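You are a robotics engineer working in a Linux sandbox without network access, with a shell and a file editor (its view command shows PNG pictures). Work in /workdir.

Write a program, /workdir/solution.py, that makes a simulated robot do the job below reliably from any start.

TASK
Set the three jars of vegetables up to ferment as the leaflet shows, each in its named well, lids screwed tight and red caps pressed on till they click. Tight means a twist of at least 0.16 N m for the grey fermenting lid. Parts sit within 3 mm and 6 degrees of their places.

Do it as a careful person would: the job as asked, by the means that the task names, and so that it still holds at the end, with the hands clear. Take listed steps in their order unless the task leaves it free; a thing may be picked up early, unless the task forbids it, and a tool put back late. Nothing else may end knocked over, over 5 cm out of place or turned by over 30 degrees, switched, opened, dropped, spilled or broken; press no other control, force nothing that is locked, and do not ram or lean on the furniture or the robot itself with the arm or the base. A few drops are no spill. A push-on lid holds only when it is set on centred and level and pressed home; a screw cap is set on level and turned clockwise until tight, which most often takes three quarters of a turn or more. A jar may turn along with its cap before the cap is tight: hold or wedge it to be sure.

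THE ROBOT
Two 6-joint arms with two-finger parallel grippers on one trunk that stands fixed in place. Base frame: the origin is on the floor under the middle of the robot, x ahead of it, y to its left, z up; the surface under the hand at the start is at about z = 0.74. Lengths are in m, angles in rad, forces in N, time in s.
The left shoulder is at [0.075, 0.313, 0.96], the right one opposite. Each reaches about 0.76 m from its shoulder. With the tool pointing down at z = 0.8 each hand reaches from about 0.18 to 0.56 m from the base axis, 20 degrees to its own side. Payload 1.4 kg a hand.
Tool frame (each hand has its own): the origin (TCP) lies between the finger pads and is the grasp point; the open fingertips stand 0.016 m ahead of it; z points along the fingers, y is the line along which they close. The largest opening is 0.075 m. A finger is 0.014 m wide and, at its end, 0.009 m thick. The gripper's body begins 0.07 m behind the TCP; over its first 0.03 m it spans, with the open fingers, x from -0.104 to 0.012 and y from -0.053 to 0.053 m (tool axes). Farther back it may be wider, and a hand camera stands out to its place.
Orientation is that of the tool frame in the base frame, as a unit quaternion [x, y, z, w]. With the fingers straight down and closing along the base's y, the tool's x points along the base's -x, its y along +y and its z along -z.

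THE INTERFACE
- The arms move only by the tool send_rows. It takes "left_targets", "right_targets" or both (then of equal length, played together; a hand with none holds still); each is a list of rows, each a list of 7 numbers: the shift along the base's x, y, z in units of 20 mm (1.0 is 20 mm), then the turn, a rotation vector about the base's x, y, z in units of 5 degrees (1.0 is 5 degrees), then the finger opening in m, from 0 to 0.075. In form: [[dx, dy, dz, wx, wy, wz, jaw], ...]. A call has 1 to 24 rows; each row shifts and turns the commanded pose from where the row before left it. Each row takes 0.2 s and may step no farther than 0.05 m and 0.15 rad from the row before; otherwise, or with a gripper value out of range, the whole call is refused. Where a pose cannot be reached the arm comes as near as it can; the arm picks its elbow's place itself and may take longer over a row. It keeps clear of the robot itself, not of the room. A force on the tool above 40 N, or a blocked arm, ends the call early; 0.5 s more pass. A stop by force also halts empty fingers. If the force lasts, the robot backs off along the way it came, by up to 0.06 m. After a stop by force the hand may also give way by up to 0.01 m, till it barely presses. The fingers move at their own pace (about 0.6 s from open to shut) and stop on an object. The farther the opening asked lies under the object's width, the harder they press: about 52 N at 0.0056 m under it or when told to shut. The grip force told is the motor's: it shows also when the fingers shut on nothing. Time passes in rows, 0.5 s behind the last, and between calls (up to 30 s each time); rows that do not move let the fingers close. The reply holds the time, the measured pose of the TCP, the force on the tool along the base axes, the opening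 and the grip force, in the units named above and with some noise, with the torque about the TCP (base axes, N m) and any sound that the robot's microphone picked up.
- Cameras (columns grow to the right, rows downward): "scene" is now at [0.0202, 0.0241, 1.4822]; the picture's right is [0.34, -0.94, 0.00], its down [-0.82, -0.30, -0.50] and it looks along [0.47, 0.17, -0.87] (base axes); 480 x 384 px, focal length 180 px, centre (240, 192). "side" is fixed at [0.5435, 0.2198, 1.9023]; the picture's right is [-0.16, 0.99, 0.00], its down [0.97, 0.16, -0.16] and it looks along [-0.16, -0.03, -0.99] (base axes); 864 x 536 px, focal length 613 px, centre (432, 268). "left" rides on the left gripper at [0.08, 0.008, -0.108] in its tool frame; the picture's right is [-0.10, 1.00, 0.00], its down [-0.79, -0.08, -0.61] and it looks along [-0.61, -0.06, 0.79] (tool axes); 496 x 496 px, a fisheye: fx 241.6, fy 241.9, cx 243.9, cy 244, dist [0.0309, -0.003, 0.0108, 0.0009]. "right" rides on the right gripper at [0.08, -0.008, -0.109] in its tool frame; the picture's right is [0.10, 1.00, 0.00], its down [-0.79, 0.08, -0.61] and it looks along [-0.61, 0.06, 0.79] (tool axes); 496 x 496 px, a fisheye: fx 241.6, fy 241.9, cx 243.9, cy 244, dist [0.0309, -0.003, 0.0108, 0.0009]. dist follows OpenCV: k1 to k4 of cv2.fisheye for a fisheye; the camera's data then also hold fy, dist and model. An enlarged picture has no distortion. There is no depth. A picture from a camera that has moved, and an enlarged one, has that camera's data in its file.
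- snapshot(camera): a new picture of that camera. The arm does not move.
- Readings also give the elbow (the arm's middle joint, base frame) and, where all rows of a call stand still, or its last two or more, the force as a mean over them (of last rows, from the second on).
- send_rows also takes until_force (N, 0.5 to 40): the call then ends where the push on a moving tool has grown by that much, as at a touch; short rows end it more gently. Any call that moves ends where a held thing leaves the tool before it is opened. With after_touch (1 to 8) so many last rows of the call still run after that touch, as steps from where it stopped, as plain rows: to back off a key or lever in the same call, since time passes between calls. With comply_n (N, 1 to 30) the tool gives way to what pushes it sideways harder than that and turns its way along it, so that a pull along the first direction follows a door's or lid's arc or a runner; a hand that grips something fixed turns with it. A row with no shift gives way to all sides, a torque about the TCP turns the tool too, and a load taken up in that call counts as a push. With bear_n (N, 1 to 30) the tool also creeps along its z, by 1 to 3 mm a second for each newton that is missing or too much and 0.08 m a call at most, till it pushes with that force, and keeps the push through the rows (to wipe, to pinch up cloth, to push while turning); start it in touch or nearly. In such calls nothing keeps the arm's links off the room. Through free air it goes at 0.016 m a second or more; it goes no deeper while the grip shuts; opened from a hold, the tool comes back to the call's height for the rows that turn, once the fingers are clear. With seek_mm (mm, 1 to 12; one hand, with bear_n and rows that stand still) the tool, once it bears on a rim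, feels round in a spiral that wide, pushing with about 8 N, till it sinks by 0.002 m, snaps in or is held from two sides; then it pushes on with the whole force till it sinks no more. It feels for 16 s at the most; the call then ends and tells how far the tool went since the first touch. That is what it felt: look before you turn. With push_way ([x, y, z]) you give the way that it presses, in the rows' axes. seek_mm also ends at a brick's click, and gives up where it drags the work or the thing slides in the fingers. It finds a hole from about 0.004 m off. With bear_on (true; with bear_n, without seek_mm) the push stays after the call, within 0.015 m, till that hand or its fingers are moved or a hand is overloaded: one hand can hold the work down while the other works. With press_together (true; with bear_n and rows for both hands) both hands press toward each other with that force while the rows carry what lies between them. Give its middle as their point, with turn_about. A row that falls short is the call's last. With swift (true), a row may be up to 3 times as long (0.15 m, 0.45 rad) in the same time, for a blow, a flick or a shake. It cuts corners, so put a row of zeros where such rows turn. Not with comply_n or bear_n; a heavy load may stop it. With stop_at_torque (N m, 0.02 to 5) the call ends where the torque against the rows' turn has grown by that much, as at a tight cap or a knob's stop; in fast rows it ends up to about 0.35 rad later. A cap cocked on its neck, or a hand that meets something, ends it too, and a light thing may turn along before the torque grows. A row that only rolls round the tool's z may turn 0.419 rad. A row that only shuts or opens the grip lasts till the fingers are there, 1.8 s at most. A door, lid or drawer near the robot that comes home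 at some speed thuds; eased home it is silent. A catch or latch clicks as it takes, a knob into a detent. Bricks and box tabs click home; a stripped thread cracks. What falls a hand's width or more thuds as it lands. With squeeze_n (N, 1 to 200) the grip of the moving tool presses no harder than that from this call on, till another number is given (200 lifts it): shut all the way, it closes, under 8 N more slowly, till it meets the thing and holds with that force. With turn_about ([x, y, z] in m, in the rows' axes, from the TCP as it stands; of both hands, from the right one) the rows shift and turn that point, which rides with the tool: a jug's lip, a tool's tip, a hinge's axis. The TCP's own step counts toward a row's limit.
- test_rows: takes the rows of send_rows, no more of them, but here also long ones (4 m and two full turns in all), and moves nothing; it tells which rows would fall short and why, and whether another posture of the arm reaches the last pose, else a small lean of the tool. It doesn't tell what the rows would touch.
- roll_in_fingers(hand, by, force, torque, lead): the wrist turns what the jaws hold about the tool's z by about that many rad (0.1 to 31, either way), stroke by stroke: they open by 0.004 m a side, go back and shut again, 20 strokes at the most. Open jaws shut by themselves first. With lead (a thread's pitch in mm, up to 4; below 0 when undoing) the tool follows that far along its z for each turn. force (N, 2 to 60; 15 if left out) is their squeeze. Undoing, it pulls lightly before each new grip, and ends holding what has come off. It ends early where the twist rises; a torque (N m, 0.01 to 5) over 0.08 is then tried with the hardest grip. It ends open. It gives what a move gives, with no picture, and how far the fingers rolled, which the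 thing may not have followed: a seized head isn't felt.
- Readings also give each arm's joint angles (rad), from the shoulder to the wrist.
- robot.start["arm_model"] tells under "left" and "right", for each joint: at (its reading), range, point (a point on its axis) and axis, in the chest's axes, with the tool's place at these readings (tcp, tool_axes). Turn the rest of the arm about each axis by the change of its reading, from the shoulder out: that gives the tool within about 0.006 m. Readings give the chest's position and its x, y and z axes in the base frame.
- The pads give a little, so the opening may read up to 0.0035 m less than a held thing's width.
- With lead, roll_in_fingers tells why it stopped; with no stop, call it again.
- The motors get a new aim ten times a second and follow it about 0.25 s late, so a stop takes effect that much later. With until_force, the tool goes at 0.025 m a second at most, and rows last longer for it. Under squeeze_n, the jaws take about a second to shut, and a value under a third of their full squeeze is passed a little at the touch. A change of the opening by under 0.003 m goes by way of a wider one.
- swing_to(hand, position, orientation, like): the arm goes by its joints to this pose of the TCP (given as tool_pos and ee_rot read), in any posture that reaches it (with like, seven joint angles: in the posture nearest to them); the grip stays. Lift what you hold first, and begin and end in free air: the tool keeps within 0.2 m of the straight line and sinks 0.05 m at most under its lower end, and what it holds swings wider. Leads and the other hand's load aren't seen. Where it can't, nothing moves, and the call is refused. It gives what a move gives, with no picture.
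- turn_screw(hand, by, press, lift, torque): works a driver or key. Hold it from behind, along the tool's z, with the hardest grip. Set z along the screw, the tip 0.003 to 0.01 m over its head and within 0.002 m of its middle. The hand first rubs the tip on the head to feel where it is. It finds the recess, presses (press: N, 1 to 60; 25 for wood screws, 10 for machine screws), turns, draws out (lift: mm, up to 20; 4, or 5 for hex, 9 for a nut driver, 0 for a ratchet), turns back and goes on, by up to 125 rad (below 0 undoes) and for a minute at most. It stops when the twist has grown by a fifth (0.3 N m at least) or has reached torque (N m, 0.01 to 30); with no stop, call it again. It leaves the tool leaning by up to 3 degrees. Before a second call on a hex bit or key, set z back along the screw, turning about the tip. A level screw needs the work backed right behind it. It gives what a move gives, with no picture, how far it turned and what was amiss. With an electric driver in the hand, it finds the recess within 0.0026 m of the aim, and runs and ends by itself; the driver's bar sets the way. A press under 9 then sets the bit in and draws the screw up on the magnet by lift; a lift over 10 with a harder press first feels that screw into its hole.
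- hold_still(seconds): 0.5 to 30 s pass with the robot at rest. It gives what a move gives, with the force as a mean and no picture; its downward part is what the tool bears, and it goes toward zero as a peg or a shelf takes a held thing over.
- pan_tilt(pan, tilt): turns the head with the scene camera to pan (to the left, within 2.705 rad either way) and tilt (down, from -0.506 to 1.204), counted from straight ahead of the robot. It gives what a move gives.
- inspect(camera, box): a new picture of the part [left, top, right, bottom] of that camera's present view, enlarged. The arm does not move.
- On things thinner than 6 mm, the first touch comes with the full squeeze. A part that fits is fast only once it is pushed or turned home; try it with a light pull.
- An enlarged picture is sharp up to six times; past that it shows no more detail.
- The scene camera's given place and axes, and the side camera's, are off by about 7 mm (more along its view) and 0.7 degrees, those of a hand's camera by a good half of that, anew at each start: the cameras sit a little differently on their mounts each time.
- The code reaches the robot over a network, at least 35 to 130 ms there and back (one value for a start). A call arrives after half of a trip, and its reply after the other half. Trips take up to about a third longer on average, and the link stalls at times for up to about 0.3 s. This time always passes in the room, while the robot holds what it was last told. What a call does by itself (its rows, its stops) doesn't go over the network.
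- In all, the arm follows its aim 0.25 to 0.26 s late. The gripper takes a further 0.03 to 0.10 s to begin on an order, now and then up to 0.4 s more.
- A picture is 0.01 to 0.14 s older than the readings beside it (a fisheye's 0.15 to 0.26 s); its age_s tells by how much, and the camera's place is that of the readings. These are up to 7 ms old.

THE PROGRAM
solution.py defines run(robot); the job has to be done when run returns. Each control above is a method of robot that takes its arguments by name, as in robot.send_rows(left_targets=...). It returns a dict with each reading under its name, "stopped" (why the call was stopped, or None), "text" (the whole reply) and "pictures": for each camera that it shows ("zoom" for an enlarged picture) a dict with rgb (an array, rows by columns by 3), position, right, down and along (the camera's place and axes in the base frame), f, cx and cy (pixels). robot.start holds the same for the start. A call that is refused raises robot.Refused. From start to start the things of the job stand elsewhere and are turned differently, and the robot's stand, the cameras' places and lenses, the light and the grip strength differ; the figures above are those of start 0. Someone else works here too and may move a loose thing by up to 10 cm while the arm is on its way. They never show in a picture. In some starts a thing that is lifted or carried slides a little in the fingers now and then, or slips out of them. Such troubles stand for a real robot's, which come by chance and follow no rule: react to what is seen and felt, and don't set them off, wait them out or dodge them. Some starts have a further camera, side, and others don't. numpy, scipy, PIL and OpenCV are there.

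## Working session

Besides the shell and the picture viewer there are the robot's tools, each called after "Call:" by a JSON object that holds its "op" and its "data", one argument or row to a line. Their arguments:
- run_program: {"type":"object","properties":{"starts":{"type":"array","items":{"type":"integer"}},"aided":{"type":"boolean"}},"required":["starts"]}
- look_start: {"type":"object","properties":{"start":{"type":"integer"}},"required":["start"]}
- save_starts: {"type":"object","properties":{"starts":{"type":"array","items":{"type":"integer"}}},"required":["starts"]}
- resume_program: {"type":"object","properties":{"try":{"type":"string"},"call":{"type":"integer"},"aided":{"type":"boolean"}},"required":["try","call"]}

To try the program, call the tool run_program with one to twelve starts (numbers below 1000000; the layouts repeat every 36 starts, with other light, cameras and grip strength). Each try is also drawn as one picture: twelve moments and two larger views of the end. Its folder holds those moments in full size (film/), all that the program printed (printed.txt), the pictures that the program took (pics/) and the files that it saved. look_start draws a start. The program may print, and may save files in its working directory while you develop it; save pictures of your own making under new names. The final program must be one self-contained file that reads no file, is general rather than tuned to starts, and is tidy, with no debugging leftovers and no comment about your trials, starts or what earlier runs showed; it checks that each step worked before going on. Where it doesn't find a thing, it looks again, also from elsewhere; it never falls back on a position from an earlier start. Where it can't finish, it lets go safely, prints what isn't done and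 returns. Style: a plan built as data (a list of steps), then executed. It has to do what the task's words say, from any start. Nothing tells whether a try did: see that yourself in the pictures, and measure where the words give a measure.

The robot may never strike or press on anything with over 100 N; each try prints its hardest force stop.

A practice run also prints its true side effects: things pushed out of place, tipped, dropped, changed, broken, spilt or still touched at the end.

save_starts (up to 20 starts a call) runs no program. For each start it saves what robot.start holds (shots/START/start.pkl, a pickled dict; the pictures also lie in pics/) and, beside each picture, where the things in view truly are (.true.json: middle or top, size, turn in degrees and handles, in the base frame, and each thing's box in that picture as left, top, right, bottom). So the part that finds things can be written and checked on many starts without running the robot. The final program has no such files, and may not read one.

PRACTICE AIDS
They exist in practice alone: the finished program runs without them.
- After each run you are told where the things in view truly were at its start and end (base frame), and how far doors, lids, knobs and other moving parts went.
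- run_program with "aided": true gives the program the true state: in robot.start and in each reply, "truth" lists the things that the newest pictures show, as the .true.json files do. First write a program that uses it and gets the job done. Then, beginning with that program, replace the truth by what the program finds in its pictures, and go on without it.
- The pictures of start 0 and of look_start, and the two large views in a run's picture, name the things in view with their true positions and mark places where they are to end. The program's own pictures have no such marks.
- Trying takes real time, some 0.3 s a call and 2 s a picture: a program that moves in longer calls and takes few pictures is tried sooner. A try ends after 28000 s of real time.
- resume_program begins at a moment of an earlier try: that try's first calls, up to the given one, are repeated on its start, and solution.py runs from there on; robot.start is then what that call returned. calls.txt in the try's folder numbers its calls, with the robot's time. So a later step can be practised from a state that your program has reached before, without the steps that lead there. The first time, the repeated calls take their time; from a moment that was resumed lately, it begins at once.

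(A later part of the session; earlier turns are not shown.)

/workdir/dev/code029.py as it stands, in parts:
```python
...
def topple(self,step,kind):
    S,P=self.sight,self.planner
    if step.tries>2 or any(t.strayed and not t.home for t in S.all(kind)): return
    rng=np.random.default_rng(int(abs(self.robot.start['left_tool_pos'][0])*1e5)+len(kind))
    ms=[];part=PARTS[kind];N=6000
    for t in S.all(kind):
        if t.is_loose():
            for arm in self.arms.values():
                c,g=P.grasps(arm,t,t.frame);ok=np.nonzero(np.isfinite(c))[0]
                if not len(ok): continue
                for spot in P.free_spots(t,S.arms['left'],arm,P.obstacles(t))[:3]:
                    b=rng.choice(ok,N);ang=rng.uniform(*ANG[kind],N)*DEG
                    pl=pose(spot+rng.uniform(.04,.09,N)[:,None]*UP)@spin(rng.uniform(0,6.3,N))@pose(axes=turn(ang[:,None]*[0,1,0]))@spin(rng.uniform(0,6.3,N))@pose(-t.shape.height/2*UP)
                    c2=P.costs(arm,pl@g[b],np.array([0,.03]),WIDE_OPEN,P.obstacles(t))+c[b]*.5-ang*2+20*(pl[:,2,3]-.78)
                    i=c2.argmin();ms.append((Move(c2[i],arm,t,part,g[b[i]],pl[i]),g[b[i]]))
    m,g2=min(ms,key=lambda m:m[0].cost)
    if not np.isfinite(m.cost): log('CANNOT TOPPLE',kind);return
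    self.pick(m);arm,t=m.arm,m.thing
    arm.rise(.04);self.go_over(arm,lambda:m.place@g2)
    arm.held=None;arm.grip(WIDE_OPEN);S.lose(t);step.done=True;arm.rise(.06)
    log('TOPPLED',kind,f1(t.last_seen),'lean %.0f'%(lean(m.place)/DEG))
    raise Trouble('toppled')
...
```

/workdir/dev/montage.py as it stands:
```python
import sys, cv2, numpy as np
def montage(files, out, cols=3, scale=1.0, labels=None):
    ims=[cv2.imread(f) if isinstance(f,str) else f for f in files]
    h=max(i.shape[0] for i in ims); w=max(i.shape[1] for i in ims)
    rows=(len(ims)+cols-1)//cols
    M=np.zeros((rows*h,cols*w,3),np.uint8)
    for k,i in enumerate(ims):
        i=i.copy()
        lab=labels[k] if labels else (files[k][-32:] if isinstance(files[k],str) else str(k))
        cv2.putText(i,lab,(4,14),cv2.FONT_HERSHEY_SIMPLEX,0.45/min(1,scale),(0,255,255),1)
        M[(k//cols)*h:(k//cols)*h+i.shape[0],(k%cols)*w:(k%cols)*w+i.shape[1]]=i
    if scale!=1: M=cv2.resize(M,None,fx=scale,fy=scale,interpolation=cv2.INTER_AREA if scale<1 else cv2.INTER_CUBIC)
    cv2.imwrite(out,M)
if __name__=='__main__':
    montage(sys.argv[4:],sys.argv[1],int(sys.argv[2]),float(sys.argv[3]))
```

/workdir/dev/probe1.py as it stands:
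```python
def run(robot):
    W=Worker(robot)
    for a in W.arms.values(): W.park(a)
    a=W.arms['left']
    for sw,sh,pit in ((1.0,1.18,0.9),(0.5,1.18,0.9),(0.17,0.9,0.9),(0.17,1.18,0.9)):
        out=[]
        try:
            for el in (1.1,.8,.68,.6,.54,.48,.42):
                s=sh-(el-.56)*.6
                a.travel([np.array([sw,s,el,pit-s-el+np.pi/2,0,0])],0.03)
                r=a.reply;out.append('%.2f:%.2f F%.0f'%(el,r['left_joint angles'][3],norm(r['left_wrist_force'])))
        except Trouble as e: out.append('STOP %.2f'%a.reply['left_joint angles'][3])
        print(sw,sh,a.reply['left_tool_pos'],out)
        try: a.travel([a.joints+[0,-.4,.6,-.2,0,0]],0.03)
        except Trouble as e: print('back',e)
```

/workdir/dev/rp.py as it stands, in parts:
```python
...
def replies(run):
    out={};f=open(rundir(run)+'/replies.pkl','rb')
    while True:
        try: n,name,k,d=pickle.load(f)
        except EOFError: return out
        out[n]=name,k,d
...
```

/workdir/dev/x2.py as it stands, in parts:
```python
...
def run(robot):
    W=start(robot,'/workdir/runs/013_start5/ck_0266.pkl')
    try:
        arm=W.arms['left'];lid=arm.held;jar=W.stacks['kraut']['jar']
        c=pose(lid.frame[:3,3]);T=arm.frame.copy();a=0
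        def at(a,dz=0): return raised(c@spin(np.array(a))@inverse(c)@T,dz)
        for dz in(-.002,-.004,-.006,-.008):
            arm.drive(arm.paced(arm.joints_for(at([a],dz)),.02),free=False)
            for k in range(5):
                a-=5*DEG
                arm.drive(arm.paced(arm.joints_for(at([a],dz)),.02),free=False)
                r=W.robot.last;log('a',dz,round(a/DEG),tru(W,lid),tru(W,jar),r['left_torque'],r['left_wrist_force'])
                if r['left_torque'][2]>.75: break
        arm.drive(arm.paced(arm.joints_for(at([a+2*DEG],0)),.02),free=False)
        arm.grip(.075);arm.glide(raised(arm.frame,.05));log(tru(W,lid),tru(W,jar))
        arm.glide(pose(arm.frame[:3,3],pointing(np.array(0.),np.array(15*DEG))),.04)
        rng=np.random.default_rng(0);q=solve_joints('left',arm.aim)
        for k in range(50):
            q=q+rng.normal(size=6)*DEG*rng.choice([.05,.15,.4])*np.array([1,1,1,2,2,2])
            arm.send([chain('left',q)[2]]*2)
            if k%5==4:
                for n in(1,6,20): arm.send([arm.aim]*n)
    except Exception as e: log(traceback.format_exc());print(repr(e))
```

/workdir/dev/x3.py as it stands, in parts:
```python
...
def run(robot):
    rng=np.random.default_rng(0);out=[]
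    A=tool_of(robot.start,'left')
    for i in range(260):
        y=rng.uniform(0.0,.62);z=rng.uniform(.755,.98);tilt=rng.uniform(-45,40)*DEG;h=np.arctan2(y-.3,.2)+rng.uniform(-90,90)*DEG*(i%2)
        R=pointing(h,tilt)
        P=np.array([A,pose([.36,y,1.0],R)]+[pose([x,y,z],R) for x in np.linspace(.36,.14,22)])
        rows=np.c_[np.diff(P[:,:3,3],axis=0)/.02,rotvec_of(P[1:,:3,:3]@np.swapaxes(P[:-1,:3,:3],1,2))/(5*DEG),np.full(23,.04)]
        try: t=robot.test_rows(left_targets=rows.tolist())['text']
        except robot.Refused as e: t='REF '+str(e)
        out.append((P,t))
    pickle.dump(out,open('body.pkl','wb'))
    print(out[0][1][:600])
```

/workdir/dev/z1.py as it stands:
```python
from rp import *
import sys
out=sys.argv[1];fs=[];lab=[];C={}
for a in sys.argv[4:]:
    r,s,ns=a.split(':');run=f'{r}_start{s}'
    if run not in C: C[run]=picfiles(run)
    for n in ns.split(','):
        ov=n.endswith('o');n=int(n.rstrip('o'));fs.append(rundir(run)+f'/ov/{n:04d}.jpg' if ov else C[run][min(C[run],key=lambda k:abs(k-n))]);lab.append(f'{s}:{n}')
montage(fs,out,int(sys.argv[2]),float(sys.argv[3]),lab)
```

```bash
cd /workdir/runs; grep -n "airlock" 032_start22/log.txt | grep FOUND | cut -c1-200; awk '/STEP make room  try 0 call 61/,/STEP make room  try 2 call 96/' 032_start22/log.txt | cut -c1-170 | head -44; cd ../dev; python z1.py /tmp/a.png 4 0.8 032:22:65,69,77,78,84,94,95,150
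```

```text
29:  FOUND airlock [371.9 -377.4 774.0] lean 0 [0.0 0.0 1.0] share 0.79 [-0.1 -13.4 0.0]
50:  FOUND airlock [660.3 -139.1 757.4] lean 90 [1.0 0.1 0.0] share 0.72 [1.3 -5.1 0.4]
51:  FOUND airlock [766.2 -159.1 757.2] lean 90 [0.8 -0.5 0.0] share 0.64 [1.2 -5.1 0.2]
150:  FOUND airlock [739.5 -179.2 757.3] lean 90 [0.7 -0.7 0.0] share 0.60 [-3.5 -5.2 0.3]
STEP make room  try 0 call 61 cpu 42 wall 127
DRAG airlock right at[766.2 -159.1 757.2] cost 7.06 way [-24.5 -4.9 0.0]
  drv 63 r n32 at[754.8 -161.3 821.4] miss[-0.9 -1.5 -1.5] F[-4.9 -0.7 1.6] Tz 0.02 w 0.2  
  look 64 flo:0.99 air:0.73 air:0.77 
  look 65 air:0.75[0.3 -0.1 0.8]  air-true[2.4 -5.4 0.2] lean 90.0/90
  RESTS 66 airlock False now 303@90/0.78 | -11@0/0.22 -45@180/0.17 331@90/0.78 true tilt 90
  drv 67 r n2 at[755.2 -160.2 820.4] miss[-1.7 -0.2 -2.4] F[-3.3 -0.3 2.0] Tz 0.03 w 0.2  
  drv 68 r n6 at[758.7 -159.5 787.8] miss[1.6 0.6 2.8] F[-3.3 -0.6 2.6] Tz -0.03 w 0.2  
  look 69 air:0.64[1.4 -0.0 -0.2]  air-true[-0.3 -7.6 0.3] lean 90.0/90
  drv 70 r n2 at[758.8 -159.5 787.0] miss[1.6 0.8 3.9] F[-5.1 -0.6 5.1] Tz -0.02 w 0.2  
  drv 71 r n2 at[759.0 -159.3 786.7] miss[1.7 1.0 3.7] F[-4.8 -0.2 3.4] Tz 0.02 w 0.2  
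  drv 72 r n2 at[759.1 -159.9 787.1] miss[1.8 0.4 4.2] F[-1.6 0.9 2.4] Tz -0.02 w 0.2  
  drv 73 r n3 at[758.4 -159.2 785.7] miss[-0.7 0.7 -1.4] F[-1.7 -0.4 3.6] Tz -0.02 w 0.2 p3 
  drv 74 r n19 at[735.9 -169.0 787.3] miss[2.5 -4.9 0.3] F[2.2 -0.2 2.8] Tz -0.02 w 0.2 p3 
  drv 75 r n3 at[735.3 -166.3 789.8] miss[2.0 -2.2 2.8] F[0.5 -1.2 0.7] Tz -0.04 w 0.2 p0 
  drv 76 r n6 at[735.3 -167.9 826.0] miss[-0.1 -1.6 -3.8] F[4.5 1.0 -2.5] Tz -0.03 w 0.2  
  look 77 flo:0.97 air:0.76 air:0.69[36.4 9.6 0.3] 
  look 78 air:0.74[0.7 -0.1 0.1]  air-true[-2.7 -3.8 0.3] lean 89.9/90
  RESTS 79 airlock False now 280@90/0.73 | -51@0/0.14 -45@180/0.17 310@90/0.73 true tilt 90
TROUBLE Moved('the airlock has shifted') at ['make_room:2166', 'relocate:2065', 'drag:2060', 'check_loose:1981']
PRINT make room: the airlock has shifted
STEP make room  try 1 call 79 cpu 49 wall 155
DRAG airlock right at[770.3 -152.8 757.3] cost 7.39 way [-24.5 -5.1 0.0]
  drv 80 r n10 at[760.4 -154.4 823.4] miss[-0.0 0.4 -0.1] F[-3.9 -1.0 1.9] Tz -0.05 w 0.2  
  look 81 flo:0.99 air:0.77 air:0.70 
  look 82 air:0.73[0.7 -0.4 0.2]  air-true[-2.1 -3.3 0.2] lean 90.0/90
  RESTS 83 airlock False now 239@90/0.73 | -24@0/0.19 278@90/0.74 true tilt 90
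  drv 84 r n1 at[761.7 -155.3 823.8] miss[0.9 -1.0 0.7] F[2.2 0.8 -0.5] Tz -0.03 w 0.2  
  drv 85 r n6 at[760.9 -152.4 788.2] miss[0.1 2.1 3.1] F[-1.9 -0.2 1.4] Tz -0.02 w 0.2  
  look 86 air:0.67[0.6 1.2 0.1]  air-true[-3.3 -4.0 0.3] lean 90.0/90
  drv 87 r n2 at[762.3 -154.0 787.0] miss[1.9 0.2 3.9] F[-5.4 -0.5 3.6] Tz -0.03 w 0.2  
  drv 88 r n2 at[762.3 -154.5 787.4] miss[1.8 -0.3 4.4] F[1.7 0.9 0.2] Tz -0.01 w 0.2  
  drv 89 r n2 at[761.6 -153.4 786.5] miss[1.1 0.8 3.5] F[1.7 0.1 2.7] Tz 0.03 w 0.2  
  drv 90 r n3 at[761.7 -154.2 785.5] miss[0.1 -0.8 -1.0] F[-4.0 -0.1 3.8] Tz -0.04 w 0.2 p3 
  drv 91 r n22 at[738.6 -167.6 783.1] miss[1.8 -8.3 -3.4] F[4.4 -1.1 3.5] Tz -0.02 w 0.2 p3 
  drv 92 r n3 at[737.5 -162.7 786.2] miss[0.8 -3.4 -0.3] F[1.0 0.0 -1.7] Tz 0.01 w 0.2 p0 
  drv 93 r n6 at[737.0 -165.4 821.8] miss[-0.6 -2.7 -4.4] F[4.0 -0.5 -3.1] Tz 0.03 w 0.2  
  look 94 flo:1.00 air:0.79 air:0.69[11.6 4.1 -0.0] 
  look 95 air:0.72[1.0 -0.3 0.1]  air-true[-3.1 -4.6 0.2] lean 90.0/90
  RESTS 96 airlock False now 252@90/0.71 | -60@180/0.14 -49@0/0.14 270@90/0.71 true tilt 90
TROUBLE Moved('the airlock has shifted') at ['make_room:2166', 'relocate:2065', 'drag:2060', 'check_loose:1981']
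PRINT make room: the airlock has shifted
STEP make room  try 2 call 96 cpu 57 wall 179
```

View /tmp/a.png

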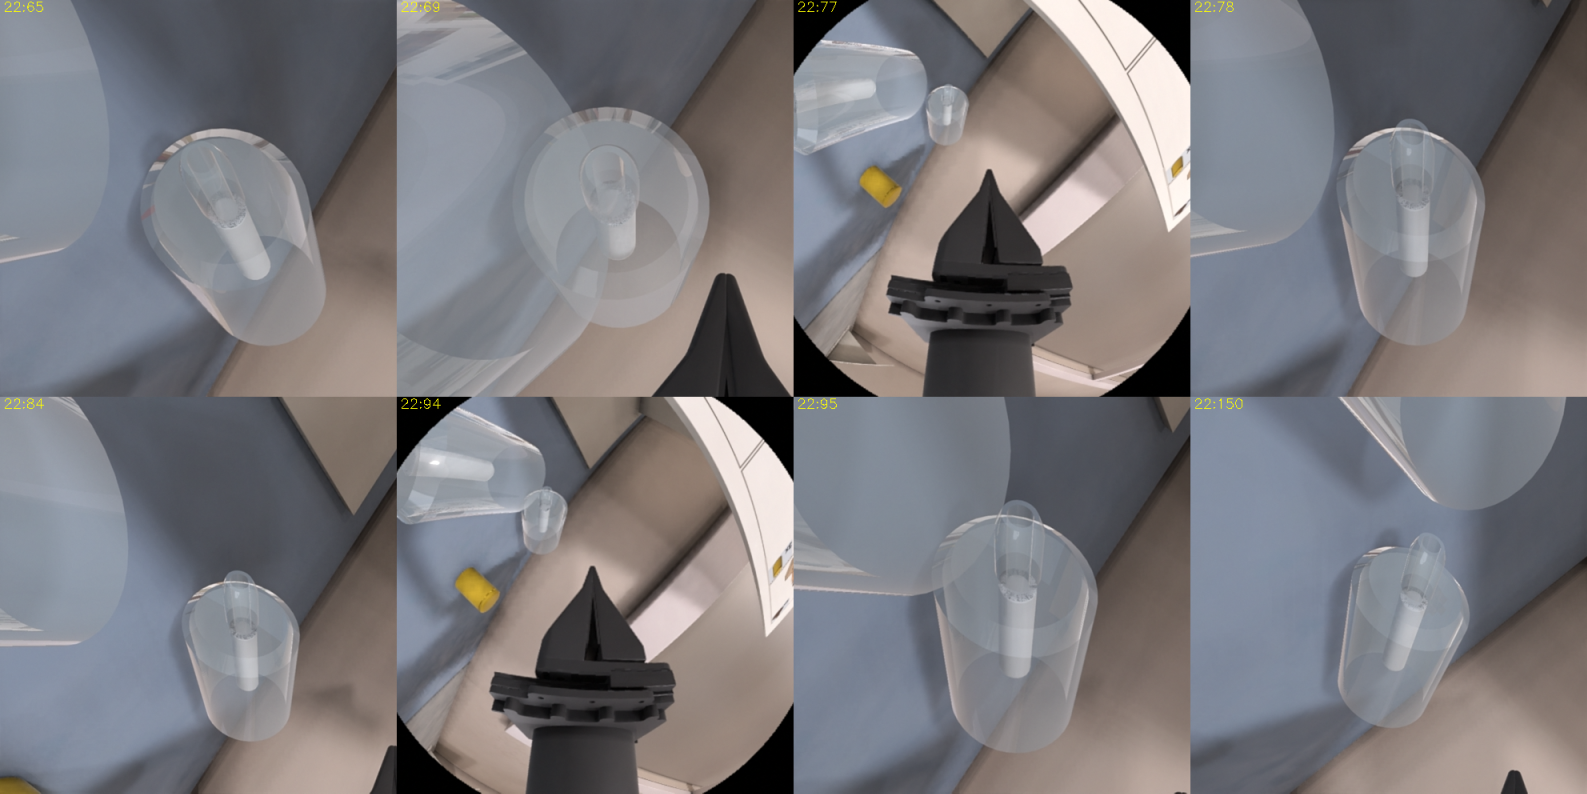

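```bash
cd /workdir/runs; awk '/STEP make room  try 0 call 13/,/STEP jar for the kraut/' 032_start15/log.txt | grep -v "^  look [0-9]* \(lea\|sta\|rac\)\|PRINT\|SURVEY" | cut -c1-170 | head -70; cd ../dev; python - <<'E'
from rp import *
R=replies('032_start15')
for n in range(14,22):
    name,k,d=R[n];print(n,name,d.get('left_joint angles'),d.get('left_wrist_force'),d.get('stopped'));
print(R[16][2]['text'][:900])
E
```

```text
STEP make room  try 0 call 13 cpu 7 wall 23
PICK jar left at[760.0 559.3 792.5] cost 1.77 tilt 75 short 0 place ('[355.0 680.0 740.0]', '[0.0 0.0 1.0]')
  drv 15 l n34 at[730.5 547.7 971.8] miss[-0.3 -2.2 0.0] F[-5.3 -2.5 -0.9] Tz 0.00 w 75.2  
  look 17 jar:MISS 
  drv 18 l n4 at[733.2 549.6 920.4] miss[0.2 0.7 -1.4] F[-4.4 -1.7 0.4] Tz 0.02 w 75.2  
  look 19 jar:MISS 
  drv 20 l n7 at[759.0 557.1 892.7] miss[5.5 0.3 21.5] F[-7.0 -1.2 5.2] Tz -0.14 w 75.2  
TROUBLE Hindered('the left arm did not get where it should') at ['make_room:2166', 'relocate:2069', 'pick:2044', 'reach_for:2027', 'go_over:1931', 'travel:1341', 'drive:1
STEP make room (recover) try 1 call 20 cpu 9 wall 36
  drv 21 l n6 at[753.5 556.2 916.7] miss[-4.0 -0.1 -21.5] F[-0.6 -1.7 -1.4] Tz -0.02 w 75.2  
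  drv 23 l n38 at[77.1 612.5 999.7] miss[-1.1 0.9 -1.3] F[0.3 -1.3 -2.4] Tz 0.00 w 75.2  
STEP make room  try 1 call 31 cpu 11 wall 48
PICK jar left at[762.9 558.5 792.4] cost 4.54 tilt 76 short 0.005 place ('[355.0 680.0 740.0]', '[0.0 0.0 1.0]')
  drv 33 l n34 at[727.3 547.1 971.8] miss[-1.4 -0.8 0.2] F[-4.2 -1.3 0.0] Tz -0.01 w 75.2  
  look 34  
  drv 35 l n5 at[747.5 556.0 922.9] miss[-0.0 1.0 1.4] F[-5.8 -1.6 0.3] Tz 0.00 w 75.2  
  look 36 jar:MISS 
  drv 37 l n4 at[754.6 556.4 892.3] miss[4.7 0.7 21.3] F[-3.1 -1.2 4.9] Tz -0.11 w 75.2  
TROUBLE Hindered('the left arm did not get where it should') at ['make_room:2166', 'relocate:2069', 'pick:2044', 'reach_for:2027', 'go_over:1931', 'travel:1341', 'drive:1
STEP make room (recover) try 2 call 37 cpu 14 wall 58
  drv 38 l n6 at[749.9 555.3 914.7] miss[-3.3 -0.2 -23.0] F[3.8 1.2 0.0] Tz -0.02 w 75.2  
  drv 40 l n38 at[75.4 613.2 997.4] miss[-0.7 3.3 -3.1] F[0.5 0.6 -0.2] Tz -0.01 w 75.2  
STEP make room  try 2 call 48 cpu 16 wall 71
PICK jar left at[764.0 558.9 792.4] cost 6.98 tilt 76 short 0.005 place ('[355.0 680.0 740.0]', '[0.0 0.0 1.0]')
  drv 50 l n35 at[728.9 546.6 975.9] miss[-1.2 -1.8 4.4] F[-3.8 -0.7 0.1] Tz 0.07 w 75.2  
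  look 51  
  drv 52 l n5 at[748.4 555.1 923.2] miss[-0.4 -0.4 1.8] F[-4.8 -2.6 -0.2] Tz 0.05 w 75.2  
  look 53 jar:MISS 
  drv 54 l n4 at[758.1 555.6 902.4] miss[7.8 -0.9 31.4] F[-3.2 -0.9 7.8] Tz -0.19 w 75.2  
TROUBLE Hindered('the left arm did not get where it should') at ['make_room:2166', 'relocate:2069', 'pick:2044', 'reach_for:2027', 'go_over:1931', 'travel:1341', 'drive:1
STEP make room (recover) try 3 call 54 cpu 19 wall 84
  drv 55 l n6 at[750.2 554.1 915.3] miss[-6.3 -0.5 -32.5] F[-0.4 0.1 -1.1] Tz -0.01 w 75.2  
  drv 57 l n38 at[78.7 618.7 1000.6] miss[0.9 5.5 -4.5] F[0.2 2.1 0.8] Tz -0.02 w 75.2  
STEP make room  try 3 call 65 cpu 22 wall 95
PICK jar left at[764.2 559.4 792.4] cost 8.94 tilt 76 short 0.005 place ('[355.0 680.0 740.0]', '[0.0 0.0 1.0]')
  drv 67 l n33 at[729.3 544.7 976.3] miss[-1.5 -2.4 4.8] F[-5.5 -1.7 -0.4] Tz -0.02 w 75.2  
  look 68  
  drv 69 l n5 at[748.2 555.9 922.9] miss[-1.1 1.9 1.4] F[-5.6 -2.1 0.6] Tz 0.03 w 75.2  
  look 70 jar:MISS 
  drv 71 l n4 at[760.7 555.6 909.8] miss[9.3 0.3 39.0] F[-6.9 -2.0 7.9] Tz -0.25 w 75.2  
TROUBLE Hindered('the left arm did not get where it should') at ['make_room:2166', 'relocate:2069', 'pick:2044', 'reach_for:2027', 'go_over:1931', 'travel:1341', 'drive:1
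STEP make room (recover) try 4 call 71 cpu 25 wall 107
  drv 72 l n6 at[760.3 556.7 954.5] miss[-0.3 1.1 -0.3] F[0.5 0.7 -1.3] Tz -0.01 w 75.2  
  drv 74 l n37 at[77.3 617.8 1000.5] miss[-0.5 4.6 -4.5] F[0.6 2.4 2.4] Tz 0.02 w 75.2  
STEP make room  try 4 call 82 cpu 28 wall 120
PICK jar left at[764.2 559.6 792.4] cost 10.86 tilt 78 short 0.005 place ('[355.0 740.0 740.0]', '[0.0 0.0 1.0]')
  drv 84 l n33 at[730.2 544.1 974.1] miss[-0.5 -3.2 2.9] F[-4.5 -1.0 0.1] Tz -0.04 w 75.2  
  look 85  
  drv 86 l n5 at[748.5 555.9 922.2] miss[-0.7 1.7 1.0] F[-5.9 -1.7 -1.0] Tz -0.02 w 75.2  
  look 87 jar:0.87[-7.0 -3.0 1.2] 
  drv 88 l n5 at[748.4 557.9 871.3] miss[-0.5 3.0 0.2] F[-4.3 -1.8 0.5] Tz 0.00 w 75.2  
  look 89 jar:0.54[-2.7 -1.9 -1.6] 
  look 90 jar:0.55[-0.9 -0.2 1.1]  jar-true[0.9 -2.2 0.4] lean 0.3/0
  RESTS 91 jar False now 77@0/0.57 | 43@90/0.43 79@0/0.55 true tilt 0
  drv 92 l n2 at[751.0 554.1 872.2] miss[1.9 -0.2 1.0] F[4.8 2.2 -1.0] Tz -0.03 w 75.2  
  drv 93 l n6 at[748.9 554.7 822.2] miss[-0.1 0.3 0.1] F[-5.5 -1.5 2.3] Tz 0.03 w 75.2  
  look 94 jar:0.52[0.8 0.0 1.9]  jar-true[1.5 -2.3 0.4] lean 0.3/0
  grip 95 (0.0,) -> 56.6 f 52.7 moved[-0.1 0.7 0.0]
  drv 96 l n4 at[744.3 552.9 832.2] miss[-4.4 -2.0 -14.0] F[6.0 1.5 -4.4] Tz 0.01 w 56.6  
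  drv 98 l n33 at[344.9 724.0 835.2] miss[-1.1 -2.5 -6.4] F[-0.2 -0.6 -0.8] Tz -0.04 w 56.6  
  look 99 wei:0.73[4.3 0.9 -1.2] jar:0.60 
  look 100 jar:0.65[0.1 -0.3 0.2]  jar*-true[-2.9 -3.8 2.1] lean 1.6/2
  drv 101 l n6 at[344.5 725.5 823.6] miss[-1.2 -0.6 -1.7] F[-1.5 -1.0 -1.5] Tz 0.03 w 56.6  
  drv 102 l n1 at[345.1 726.9 823.5] miss[0.4 1.1 3.0] F[-0.3 -1.8 -2.0] Tz 0.02 w 56.6 p0  foot 742.2 true 358 744 793 14 0
  drv 103 l n1 at[346.1 728.1 823.3] miss[0.8 0.9 2.9] F[-1.0 -1.5 -0.5] Tz 0.01 w 56.6 p0  foot 742.0 true 359 745 793 14 0
  drv 104 l n1 at[347.3 729.5 823.0] miss[1.0 1.1 2.6] F[-1.3 -1.2 2.1] Tz 0.03 w 56.6 p0  foot 741.8 true 360 747 793 14 0
  grip 105 (0.075,) -> 74.7 f 0.1 moved[1.1 2.5 6.7]
  drv 106 l n9 at[350.6 737.0 896.6] miss[2.2 5.1 15.8] F[1.1 1.5 -1.8] Tz -0.01 w 74.7  
  look 107 jar:0.58[-0.7 -1.2 0.9]  jar-true[-3.1 -3.5 0.5] lean 0.0/0
STEP jar for the kraut  try 0 call 107 cpu 36 wall 158
14 send_rows [-0.677, 0.775, 0.0, 1.058, 0.304, 1.466, -0.023] [-3.1, -3.1, -0.7] None
15 send_rows [-0.387, 1.016, 0.0, 0.883, -0.065, 1.419, -0.031] [-5.3, -2.5, -0.9] None
16 inspect None None None
17 snapshot None None None
18 send_rows [-0.333, 1.068, 0.0, 0.883, -0.201, 1.415, -0.037] [-4.4, -1.7, 0.4] None
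19 snapshot None None None
20 send_rows [-0.332, 1.264, 0.0, 0.675, -0.267, 1.415, -0.019] [-7.0, -1.2, 5.2] None
21 send_rows [-0.332, 1.213, 0.0, 0.63, -0.115, 1.419, -0.026] [-0.6, -1.7, -1.4] None
2.21 times; it has an f, cx and cy of its own
```

```bash
cd /workdir/dev; python z1.py /tmp/a.png 4 0.8 032:15:17o,19o,36o,70o,85o,87o,89o,94o; python - <<'E'
from rp import *
R=replies('032_start15')
for n in (18,20,21,35,37,52,54,69,71,86,88):
    name,k,d=R[n];print(n,d.get('left_joint angles'),d['left_tool_pos'],d.get('left_wrist_force'),d['left_torque'],np.array(k['left_targets']).sum(0)[:6]*[20,20,20,5,5,5])
print(R[20][2]['text'][:1200])
E
```

```text
18 [-0.333, 1.068, 0.0, 0.883, -0.201, 1.415, -0.037] [0.7556, 0.5159, 0.9658] [-4.4, -1.7, 0.4] [-0.05, 0.03, 0.01] [ 24.197  -33.1579  -6.0526   1.9553  -4.7625  -3.359 ]
20 [-0.332, 1.264, 0.0, 0.675, -0.267, 1.415, -0.019] [0.7815, 0.522, 0.9395] [-7.0, -1.2, 5.2] [-0.25, 0.05, -0.14] [ 19.9585   8.3961 -48.4937  -0.1432  -0.2486   0.9296]
21 [-0.332, 1.213, 0.0, 0.63, -0.115, 1.419, -0.026] [0.7751, 0.5211, 0.9631] [-0.6, -1.7, -1.4] [-0.03, -0.06, -0.04] [-2.972  -1.0293 47.2744 -0.0326  0.0942  0.    ]
35 [-0.335, 1.155, 0.0, 0.726, -0.157, 1.412, -0.044] [0.7688, 0.5212, 0.969] [-5.8, -1.6, 0.3] [0.01, 0.06, 0.0] [ 21.2729   8.2669 -49.1993  -1.1547  -0.5642   0.169 ]
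37 [-0.328, 1.248, 0.0, 0.733, -0.321, 1.414, -0.04] [0.7804, 0.5192, 0.9355] [-3.1, -1.2, 4.9] [-0.23, 0.08, -0.12] [  6.3369  -0.8782 -56.0102   1.5987   0.7771   0.5341]
52 [-0.33, 1.19, 0.0, 0.691, -0.131, 1.426, -0.058] [0.7708, 0.5208, 0.9544] [-4.8, -2.6, -0.2] [0.06, 0.07, 0.03] [ 18.7893  12.1552 -64.7511  -1.4206   1.0252   0.5479]
54 [-0.333, 1.258, 0.0, 0.733, -0.342, 1.401, -0.024] [0.7808, 0.5209, 0.9339] [-3.2, -0.9, 7.8] [-0.34, 0.1, -0.19] [  1.4761   0.6553 -52.8165  -0.2272   0.2393  -0.0748]
69 [-0.298, 1.182, 0.0, 0.707, -0.14, 1.58, -0.016] [0.7707, 0.521, 0.9544] [-5.6, -2.1, 0.6] [0.02, 0.06, 0.03] [ 20.9706   8.5986 -52.9195  -0.9228  -0.4805  -0.1393]
71 [-0.297, 1.246, 0.0, 0.756, -0.386, 1.569, 0.003] [0.783, 0.52, 0.9418] [-6.9, -2.0, 7.9] [-0.42, 0.0, -0.24] [  2.4819  -2.2433 -52.656    0.402    0.3666  -0.5623]
86 [-0.298, 1.175, 0.0, 0.742, -0.187, 1.576, -0.016] [0.7711, 0.5208, 0.9538] [-5.9, -1.7, -1.0] [0.04, 0.05, -0.01] [ 19.6719  11.0023 -51.5928  -0.9261  -0.5502   0.8699]
88 [-0.358, 1.288, 0.0, 0.805, -0.304, 1.588, -0.026] [0.7527, 0.5631, 0.8693] [-4.3, -1.8, 0.5] [-0.03, 0.01, 0.0] [-18.6115  40.5669 -85.9804   0.3368   4.1755   3.5904]
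clock: 31.1
left_tool_pos: [0.7815, 0.522, 0.9395]
left_ee_rot: [-0.064, 0.739, 0.059, 0.668]
left_wrist_force: [-7.0, -1.2, 5.2]
left_torque: [-0.25, 0.05, -0.14]
left_grip_width: 0.0752
left_finger_force: 0.0
left_joint angles: [-0.332, 1.264, 0.0, 0.675, -0.267, 1.415, -0.019]
left_elbow: [0.3166, 0.3896, 1.0402]
right_tool_pos: [0.0996, -0.6213, 1.0192]
right_ee_rot: [0.657, 0.743, -0.082, 0.095]
right_wrist_force: [-0.2, 0.4, -0.5]
right_torque: [0.01, 0.05, 0.05]
right_grip_width: 0.0749
right_finger_force: 0.1
right_joint angles: [-1.449, 0.143, 0.0, 1.503, 1.244, 1.567, -0.002]
right_elbow: [0.0665, -0.3556, 1.2227]
left joints allow a turn about the tool's z of: [1.92, -2.094]
chest position: [-0.0001, -0.0001, 0.96]
chest axes: [[1.0, 0.0, 0.0002], [0.0, 1.0, 0.0001], [-0.0002, -0.0001, 1.0]]
head pan, tilt: [0.248, 0.901]
```

View /tmp/a.png

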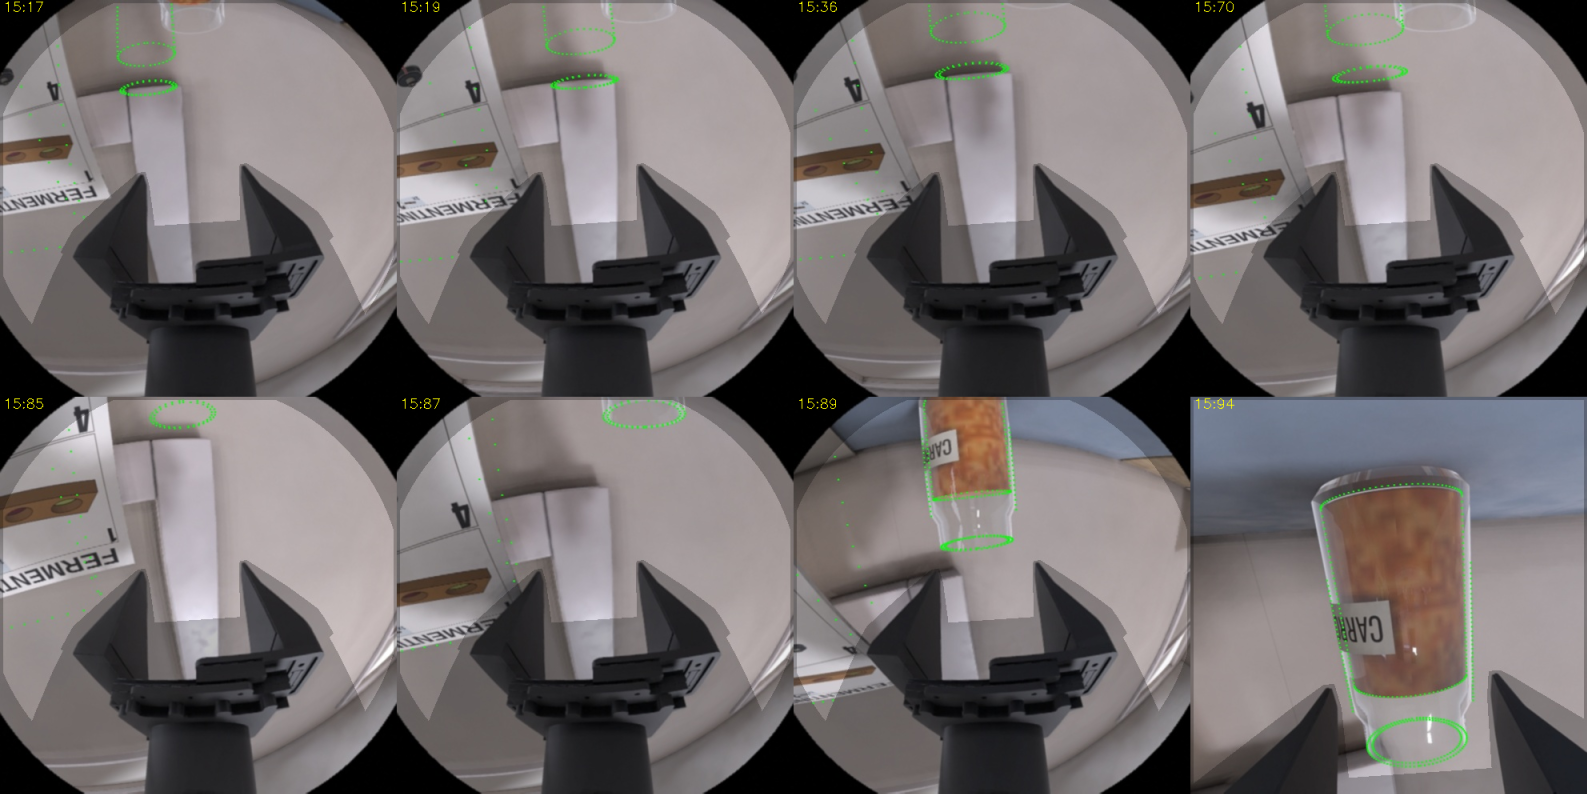

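```bash
cd /workdir/dev; sed -n 1,300p src/40_sight.py
```

```text
# ---------------------------------------------------------------------------- seeing

def blueness(tones):
    return tones[..., 1] - tones[..., 0]


class Look:
    """A picture, the way to locate its camera, and the colour that the table has in it."""

    def __init__(self, view, locate, table_tone):
        self.view, self.locate, self.table_tone, self.colours = view, locate, table_tone, {}

    def local(self, points):
        return carry(inverse(self.locate()[0]), points)

    def likeness(self, colour, points):
        """How much the picture has this colour at these points of the room, from 0 to 1."""
        if colour not in self.colours:
            vivid = norm(COLOURS[colour][:2])
            leeway = [0.07 + 0.17 * vivid, 0.07 + 0.17 * vivid, 0.24 + 0.3 * min(vivid, 0.6)]
            apart = (self.view.tone - self.table_tone - COLOURS[colour]) / leeway
            self.colours[colour] = np.exp(-0.5 * (apart ** 2).sum(-1)).astype(np.float32)
        return sample(self.colours[colour], self.view.project(self.local(points)))


@dataclass
class Fit:
    twist: np.ndarray
    information: np.ndarray
    pull: np.ndarray
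    share: float
    points: np.ndarray
    likeness: float = 0.0


def doubt_in(thing, fit):
    """How many times less than usual a fit is to be trusted; rack and leaflet are modelled roughly."""
    return (1 if fit.share > 0.65 else 3) * (5 if thing.kind in ("rack", "leaflet") else 1)


class Sight:
    """Finds the things with the head's and the hands' cameras and keeps track of them."""

    FURNITURE = ("leaflet", "stand", "rack")
    PARTS = ("jar", "cap", "float", "weight", "lid", "airlock")
    HEAD_SPREAD = spreads(7, 14, 0.7, 0.7)

    def __init__(self, robot, belief, arms):
        self.robot, self.belief, self.arms = robot, belief, arms
        self.head = belief.add(self.HEAD_SPREAD)
        self.lens = {name: View(robot.start["pictures"][name]) for name in ("scene", *arms)}
        self.tones, self.table, self.aimed, self.mirages = {}, None, set(), []
        self.things = [Thing(belief, kind) for kind in self.FURNITURE]
        self.things += [Thing(belief, kind, name) for kind in ("well", "jar") for name in VEGETABLES]
        self.things += [Thing(belief, kind) for kind in self.PARTS[1:] for _ in VEGETABLES]

    def all(self, kind):
        return [thing for thing in self.things if thing.kind == kind]

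    def one(self, kind, colour=None):
        return next(thing for thing in self.all(kind) if colour in (None, thing.colour))

    def placed(self):
        """The things whose place is known, with their poses."""
        return [(thing, thing.frame) for thing in self.things if thing.is_known()]

    def lose(self, thing):
        """Forgets where a thing is, and with it all that sat on it."""
        for other in self.things:
            if other.parent is thing:
                self.lose(other)
        thing.last_seen, thing.known, thing.parent, thing.home, thing.strayed = thing.middle, False, None, False, True

    def inside_table(self, points):
        """How far points lie inside the table's edges."""
        sides = unit(np.roll(self.table, -1, 0) - self.table)
        offsets = points[..., None, :2] - self.table
        return (sides[:, 0] * offsets[..., 1] - sides[:, 1] * offsets[..., 0]).min(-1)

    def table_points(self, step, margin=0.0):
        low, high = self.table.min(0), self.table.max(0)
        points = grid(np.arange(low[0], high[0], step), np.arange(low[1], high[1], step), [TABLE_Z])
        return points[self.inside_table(points) > margin]

    def cells(self, across, along, overlap=0.06):
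        """The corners of the table's parts, when it is divided so; they overlap by that share."""
        sides = sorted((self.table[1] - self.table[0], self.table[3] - self.table[0]), key=norm)
        sides = np.array(sides) / [[across], [along]]
        cells = grid(range(across), range(along))[:, None] + grid(*[[-overlap, 1 + overlap]] * 2)
        return np.insert(self.table[0] + cells @ sides, 2, TABLE_Z, axis=-1)

    def onto_furniture(self, points):
        """Points of the table, lifted onto the stand or the rack where they lie under one."""
        for thing, frame in self.placed():
            if thing.kind in ("stand", "rack"):
                under = shape_distance(thing.shape, carry(inverse(frame), points + 0.008 * UP)) < 0
                points = points + under[:, None] * thing.shape.height * UP
        return points

    # ---- taking pictures

    def take(self, camera, box=None):
        if box is None:
            view = View(self.robot.snapshot(camera=camera)["pictures"][camera])
            self.lens[camera] = view
        else:
            view = View(self.robot.inspect(camera=camera, box=[float(edge) for edge in box])["pictures"]["zoom"])
        if camera == "scene":
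            look = Look(view, lambda: self.belief.join(fixed(view.told), self.head), None)
        else:
            arm = self.arms[camera]
            arm.follow(view.told @ inverse(arm.camera_in_tool))
            look = Look(view, arm.locate_camera, None)
        if self.table is None:
            self.table = self.find_table(look)
        points = look.local(self.table_points(0.012))
        tones = sample(view.tone, view.project(points))[view.shows(points)]
        least = blueness(self.tones[camera]) - 0.15 if camera in self.tones else -1.0
        tones = tones[(tones[:, 2] > 3.9) & (blueness(tones) > least)]
        if len(tones) > 40:
            self.tones[camera] = np.median(tones[blueness(tones) > np.percentile(blueness(tones), 80) - 0.06], 0)
        look.table_tone = self.tones.get(camera, self.tones.get("scene"))
        if look.table_tone is None:
            raise Trouble("the table is not in view")
        return look

    def box_round(self, camera, points, least):
        """A box of the camera's shape round these points of its frame, at least that many pixels high."""
        lens = self.lens[camera]
        pixels = lens.project(points)
        shape = lens.size / lens.size[1]
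        half = shape * min(max((np.ptp(pixels, axis=0) / shape).max(), least), 0.75 * lens.size[1]) / 2
        middle = np.clip((pixels.min(0) + pixels.max(0)) / 2, half, lens.size - half)
        return np.r_[middle - half, middle + half]

    @staticmethod
    def find_table(look):
        """Corners of the table, the bluest patch of its size, counter-clockwise."""
        blue = cv2.GaussianBlur(blueness(look.view.tone), (0, 0), 0.7)
        xs, ys = span(0.7, 0.01), span(1.3, 0.01)
        cells, size = grid(xs, ys, [0.0]), (TABLE_SIZE / 0.01).round().astype(int)
        level, best = None, (-np.inf, None)
        for frame in pose([0.55, 0.2, TABLE_Z]) @ spin(span(25 * DEG, 1 * DEG)):
            points = look.local(carry(frame, cells))
            shown, values = look.view.shows(points), sample(blue, look.view.project(points))
            level = np.percentile(values[shown], 92) - 0.15 if level is None else level
            votes = (((values - level) / 0.08).clip(-1, 1) * shown).reshape(len(xs), len(ys))
            score = cv2.boxFilter(votes, -1, size[::-1].tolist(), borderType=cv2.BORDER_CONSTANT)
            best = max(best, (score.max(), frame @ pose(cells[score.argmax()])), key=lambda choice: choice[0])
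        if best[0] < 0:
            raise Trouble("the table is not in view")
        return carry(best[1], np.c_[[(-1, -1), (1, -1), (1, 1), (-1, 1)] * TABLE_SIZE / 2, np.zeros(4)])[:, :2]

    # ---- measuring things that are roughly known

    def unhidden(self, look, points, others):
        """Which of these points of the room the picture shows, given the other things."""
        camera = look.locate()[0]
        shown = look.view.shows(carry(inverse(camera), points))
        middle, eye = points.mean(0), camera[:3, 3]
        reach, way = norm(points - middle, axis=1).max() + 0.11, unit(eye - middle)
        for other, frame in others:
            if other.shape.prism or norm(np.cross(frame[:3, 3] - middle, way)) < reach:
                local = carry(inverse(frame), np.r_[points, [eye]])
                shown &= ~hidden_by(other.shape, local[:-1], local[-1])
        return shown

    @staticmethod
    def is_veiled(look, thing, others):
        """Whether a thing is seen through the wall of a clear one, other than its own base."""
        ray = np.linspace(thing.middle, look.locate()[0][:3, 3], 60)
        return any(shape_distance(other.shape, carry(inverse(frame), ray)).min() < 0.003 for other, frame in others
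                   if other.kind in ("jar", "airlock") and other is not thing.parent and not thing.shape.prism)

    def visible_outline(self, look, shape, frame, others):
        """The rows of a shape's outline that show with it at this pose, and their share of all."""
        eye = (inverse(frame) @ look.locate()[0])[:3, 3]
        rows = outline(shape, eye, 2.5 * norm(eye) / look.view.focal[0])
        shown = self.unhidden(look, carry(frame, rows[:, :3]), others)
        return rows[shown], shown.mean()

    def fit(self, look, thing, frame, prior, others):
        """Fits a thing's outline, starting from this pose in the room."""
        camera = look.locate()[0]
        seen = inverse(camera) @ frame
        rows = self.visible_outline(look, thing.shape, frame, others)[0]
        twist = search_outline(look.view, seen, rows, prior) if len(rows) >= 10 else np.zeros(6)
        fit = Fit(*fit_outline(look.view, seen, lambda at: self.visible_outline(look, thing.shape, camera @ at, others)[0],
                               twist, prior, (2.0, 1.3, 1.0)))
        if thing.shape.dye and not (thing.known and thing.parent):
            points = carry(frame @ nudge(fit.twist), np.array(thing.shape.dye) * MM)
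            likeness = look.likeness(thing.colour, points)[self.unhidden(look, points, others)]
            if len(likeness) > 3:
                fit.likeness = likeness.mean()
                fit.share *= min((0.65 if thing.known else 0.4) + 2 * fit.likeness, 1.0)
        return fit

    def absorb(self, look, seen, slopes, fit, doubt=1.0):
        """Takes a fit in, no firmer than the outline's model deserves."""
        points = carry(seen, fit.points)
        middle, size = points.mean(0), norm(points.std(0))
        blur = doubt * np.hypot(0.3 * norm(middle) / look.view.focal[0], 0.12 * MM)
        floor = np.diag([blur ** 2] * 3 + [(1.5 * blur / size) ** 2] * 3)
        floor[:3, :3] += np.outer(middle, middle) * (0.7 * blur / size) ** 2
        about = adjoint(inverse(seen) @ pose(middle))
        damping = np.linalg.inv(np.eye(6) + fit.information @ about @ floor @ about.T)
        self.belief.absorb(slopes, damping @ fit.information, damping @ fit.pull)

    def measure(self, look, thing, placed):
        """Whether a thing is where it is thought to be, or close by; None if the picture cannot tell."""
        others = [entry for entry in placed if entry[0] is not thing]
        frame = thing.frame
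        seen, slopes = relative(thing.locate(), look.locate())
        rows, showing = self.visible_outline(look, thing.shape, frame, others)
        if len(rows) < 16 or (showing < 0.3 and not thing.shape.prism):
            return None
        fit = self.fit(look, thing, frame, self.belief.spread(slopes), others)
        if fit.share < 0.7 and showing > 0.5:
            play = slopes[:, thing.part] * thing.play
            wider = self.fit(look, thing, frame, self.belief.spread(slopes) + play @ play.T, others)
            if wider.share > max(fit.share + 0.15, 0.6):
                self.belief.loosen(thing.part, thing.play)
                fit = wider
        thing.match = fit.share
        if fit.share < 0.45:
            plain = showing > 0.7 and len(rows) > 30 and not self.is_veiled(look, thing, others)
            return False if plain and fit.share * fit.likeness < 0.15 else None
        self.absorb(look, seen, slopes, fit, doubt_in(thing, fit))
        return True

    def register(self, look, placed):
        """Lays the outlines of all things on the picture at once, where the camera's place is too vague."""
        world, middles = [np.zeros((0, 6))], []
        for thing, frame in placed:
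            if thing.kind not in ("rack", "leaflet") and not thing.in_hand():
                rows = self.visible_outline(look, thing.shape, frame, [entry for entry in placed if entry[0] is not thing])[0]
                world.append(np.c_[carry(frame, rows[:, :3]), rows[:, 3:] @ frame[:3, :3].T])
                middles += [(len(rows) * (thing.kind != "stand"), thing)]
        world = np.concatenate(world)
        if len(world) < 60:
            return
        frame, moves = max(middles, key=lambda entry: entry[0])[1].locate()
        moves = np.r_[(adjoint(pose(-frame[:3, 3])) @ moves)[:3], 0 * moves[3:]]
        seen, slopes = relative((np.eye(4), moves), look.locate())
        prior, flow = self.belief.spread(slopes), look.view.flow(seen, world[::10, :3])
        if np.einsum("nij,jk,nik->", flow, prior, flow) / len(flow) < 6 ** 2:
            return
        twist = search_outline(look.view, seen, world, prior)
        fit = Fit(*fit_outline(look.view, seen, lambda at: world[look.view.shows(carry(at, world[:, :3]))],
                               twist, prior, (4.0, 3.0, 2.0, 1.5)))
        if fit.share > 0.3:
            self.absorb(look, seen, slopes, fit, 5.0)

    def observe(self, look, things):
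        """Measures these things in one picture; tells of each whether it is there."""
        self.register(look, self.placed())
        verdicts = {}
        for thing in things:
            if thing.is_known():
                verdicts[thing] = self.measure(look, thing, self.placed())
        return verdicts

    # ---- finding things anew

    def scan(self, look, thing, places, stance):
        """The best of these places for a thing in one stance: a list of (score, pose)."""
        shape, camera = thing.shape, look.locate()[0]
        places = places[look.view.shows(look.local(places + (stance @ [0, 0, shape.height / 2, 1])[:3]))]
        colour = np.ones(len(places))
        if shape.dye:
            dye = carry(stance, np.array(shape.dye) * MM)
            for some in (dye[::len(dye) // 3], dye):
                colour = look.likeness(thing.colour, places[:, None] + some).mean(1) if len(places) else colour
                places, colour = places[colour > 0.2], colour[colour > 0.2]
        if not len(places):
            return []
        best = np.argsort(-colour)[:800 if shape.prism else None]
        places, colour = places[best], colour[best]
        frames = pose(places) @ stance
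        eyes = (inverse(frames) @ camera)[:, :3, 3]
        facing, usual = np.arctan2(eyes[:, 1], eyes[:, 0]), np.median(eyes, 0)
        turned = frames @ spin((facing - np.arctan2(usual[1], usual[0])) * (not shape.prism))
        rows = outline(shape, usual, 2 * MM)
        points, pixels, normals = look.view.trace(inverse(camera) @ turned, rows[::max(len(rows) // 60, 1)])
        shown = look.view.shows(points)
        blur = max((2.4 if shape.prism else 1.6) * MM * look.view.focal[0] / norm(usual), 1.0)
        score = (look.view.support(pixels, normals, blur) * shown).sum(1) / np.maximum(shown.sum(1), 0.8 * shown.shape[1])
        score *= np.minimum(0.3 + 1.4 * colour, 1) * max(blur / 1.6, 1.0)
        found = []
        while score.max() > 0.15 and len(found) < 6:
            found.append((score.max(), frames[score.argmax()]))
            score[norm(places - places[score.argmax()], axis=1) < (0.05 if shape.prism else 0.012)] = 0
        return found

    def discover(self, looks, rests, wanted, trials):
        """Looks for these like things, by trials of (places, stance), and takes the best fits for them."""
        shape, placed, fits = wanted[0].shape, self.placed(), []
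        finds = [(score, look, frame) for look, rest in zip(looks, rests) for trial in trials
                 for score, frame in self.scan(rest, wanted[0], *trial)]
        for score, look, frame in sorted(finds, key=lambda find: -find[0]):
```

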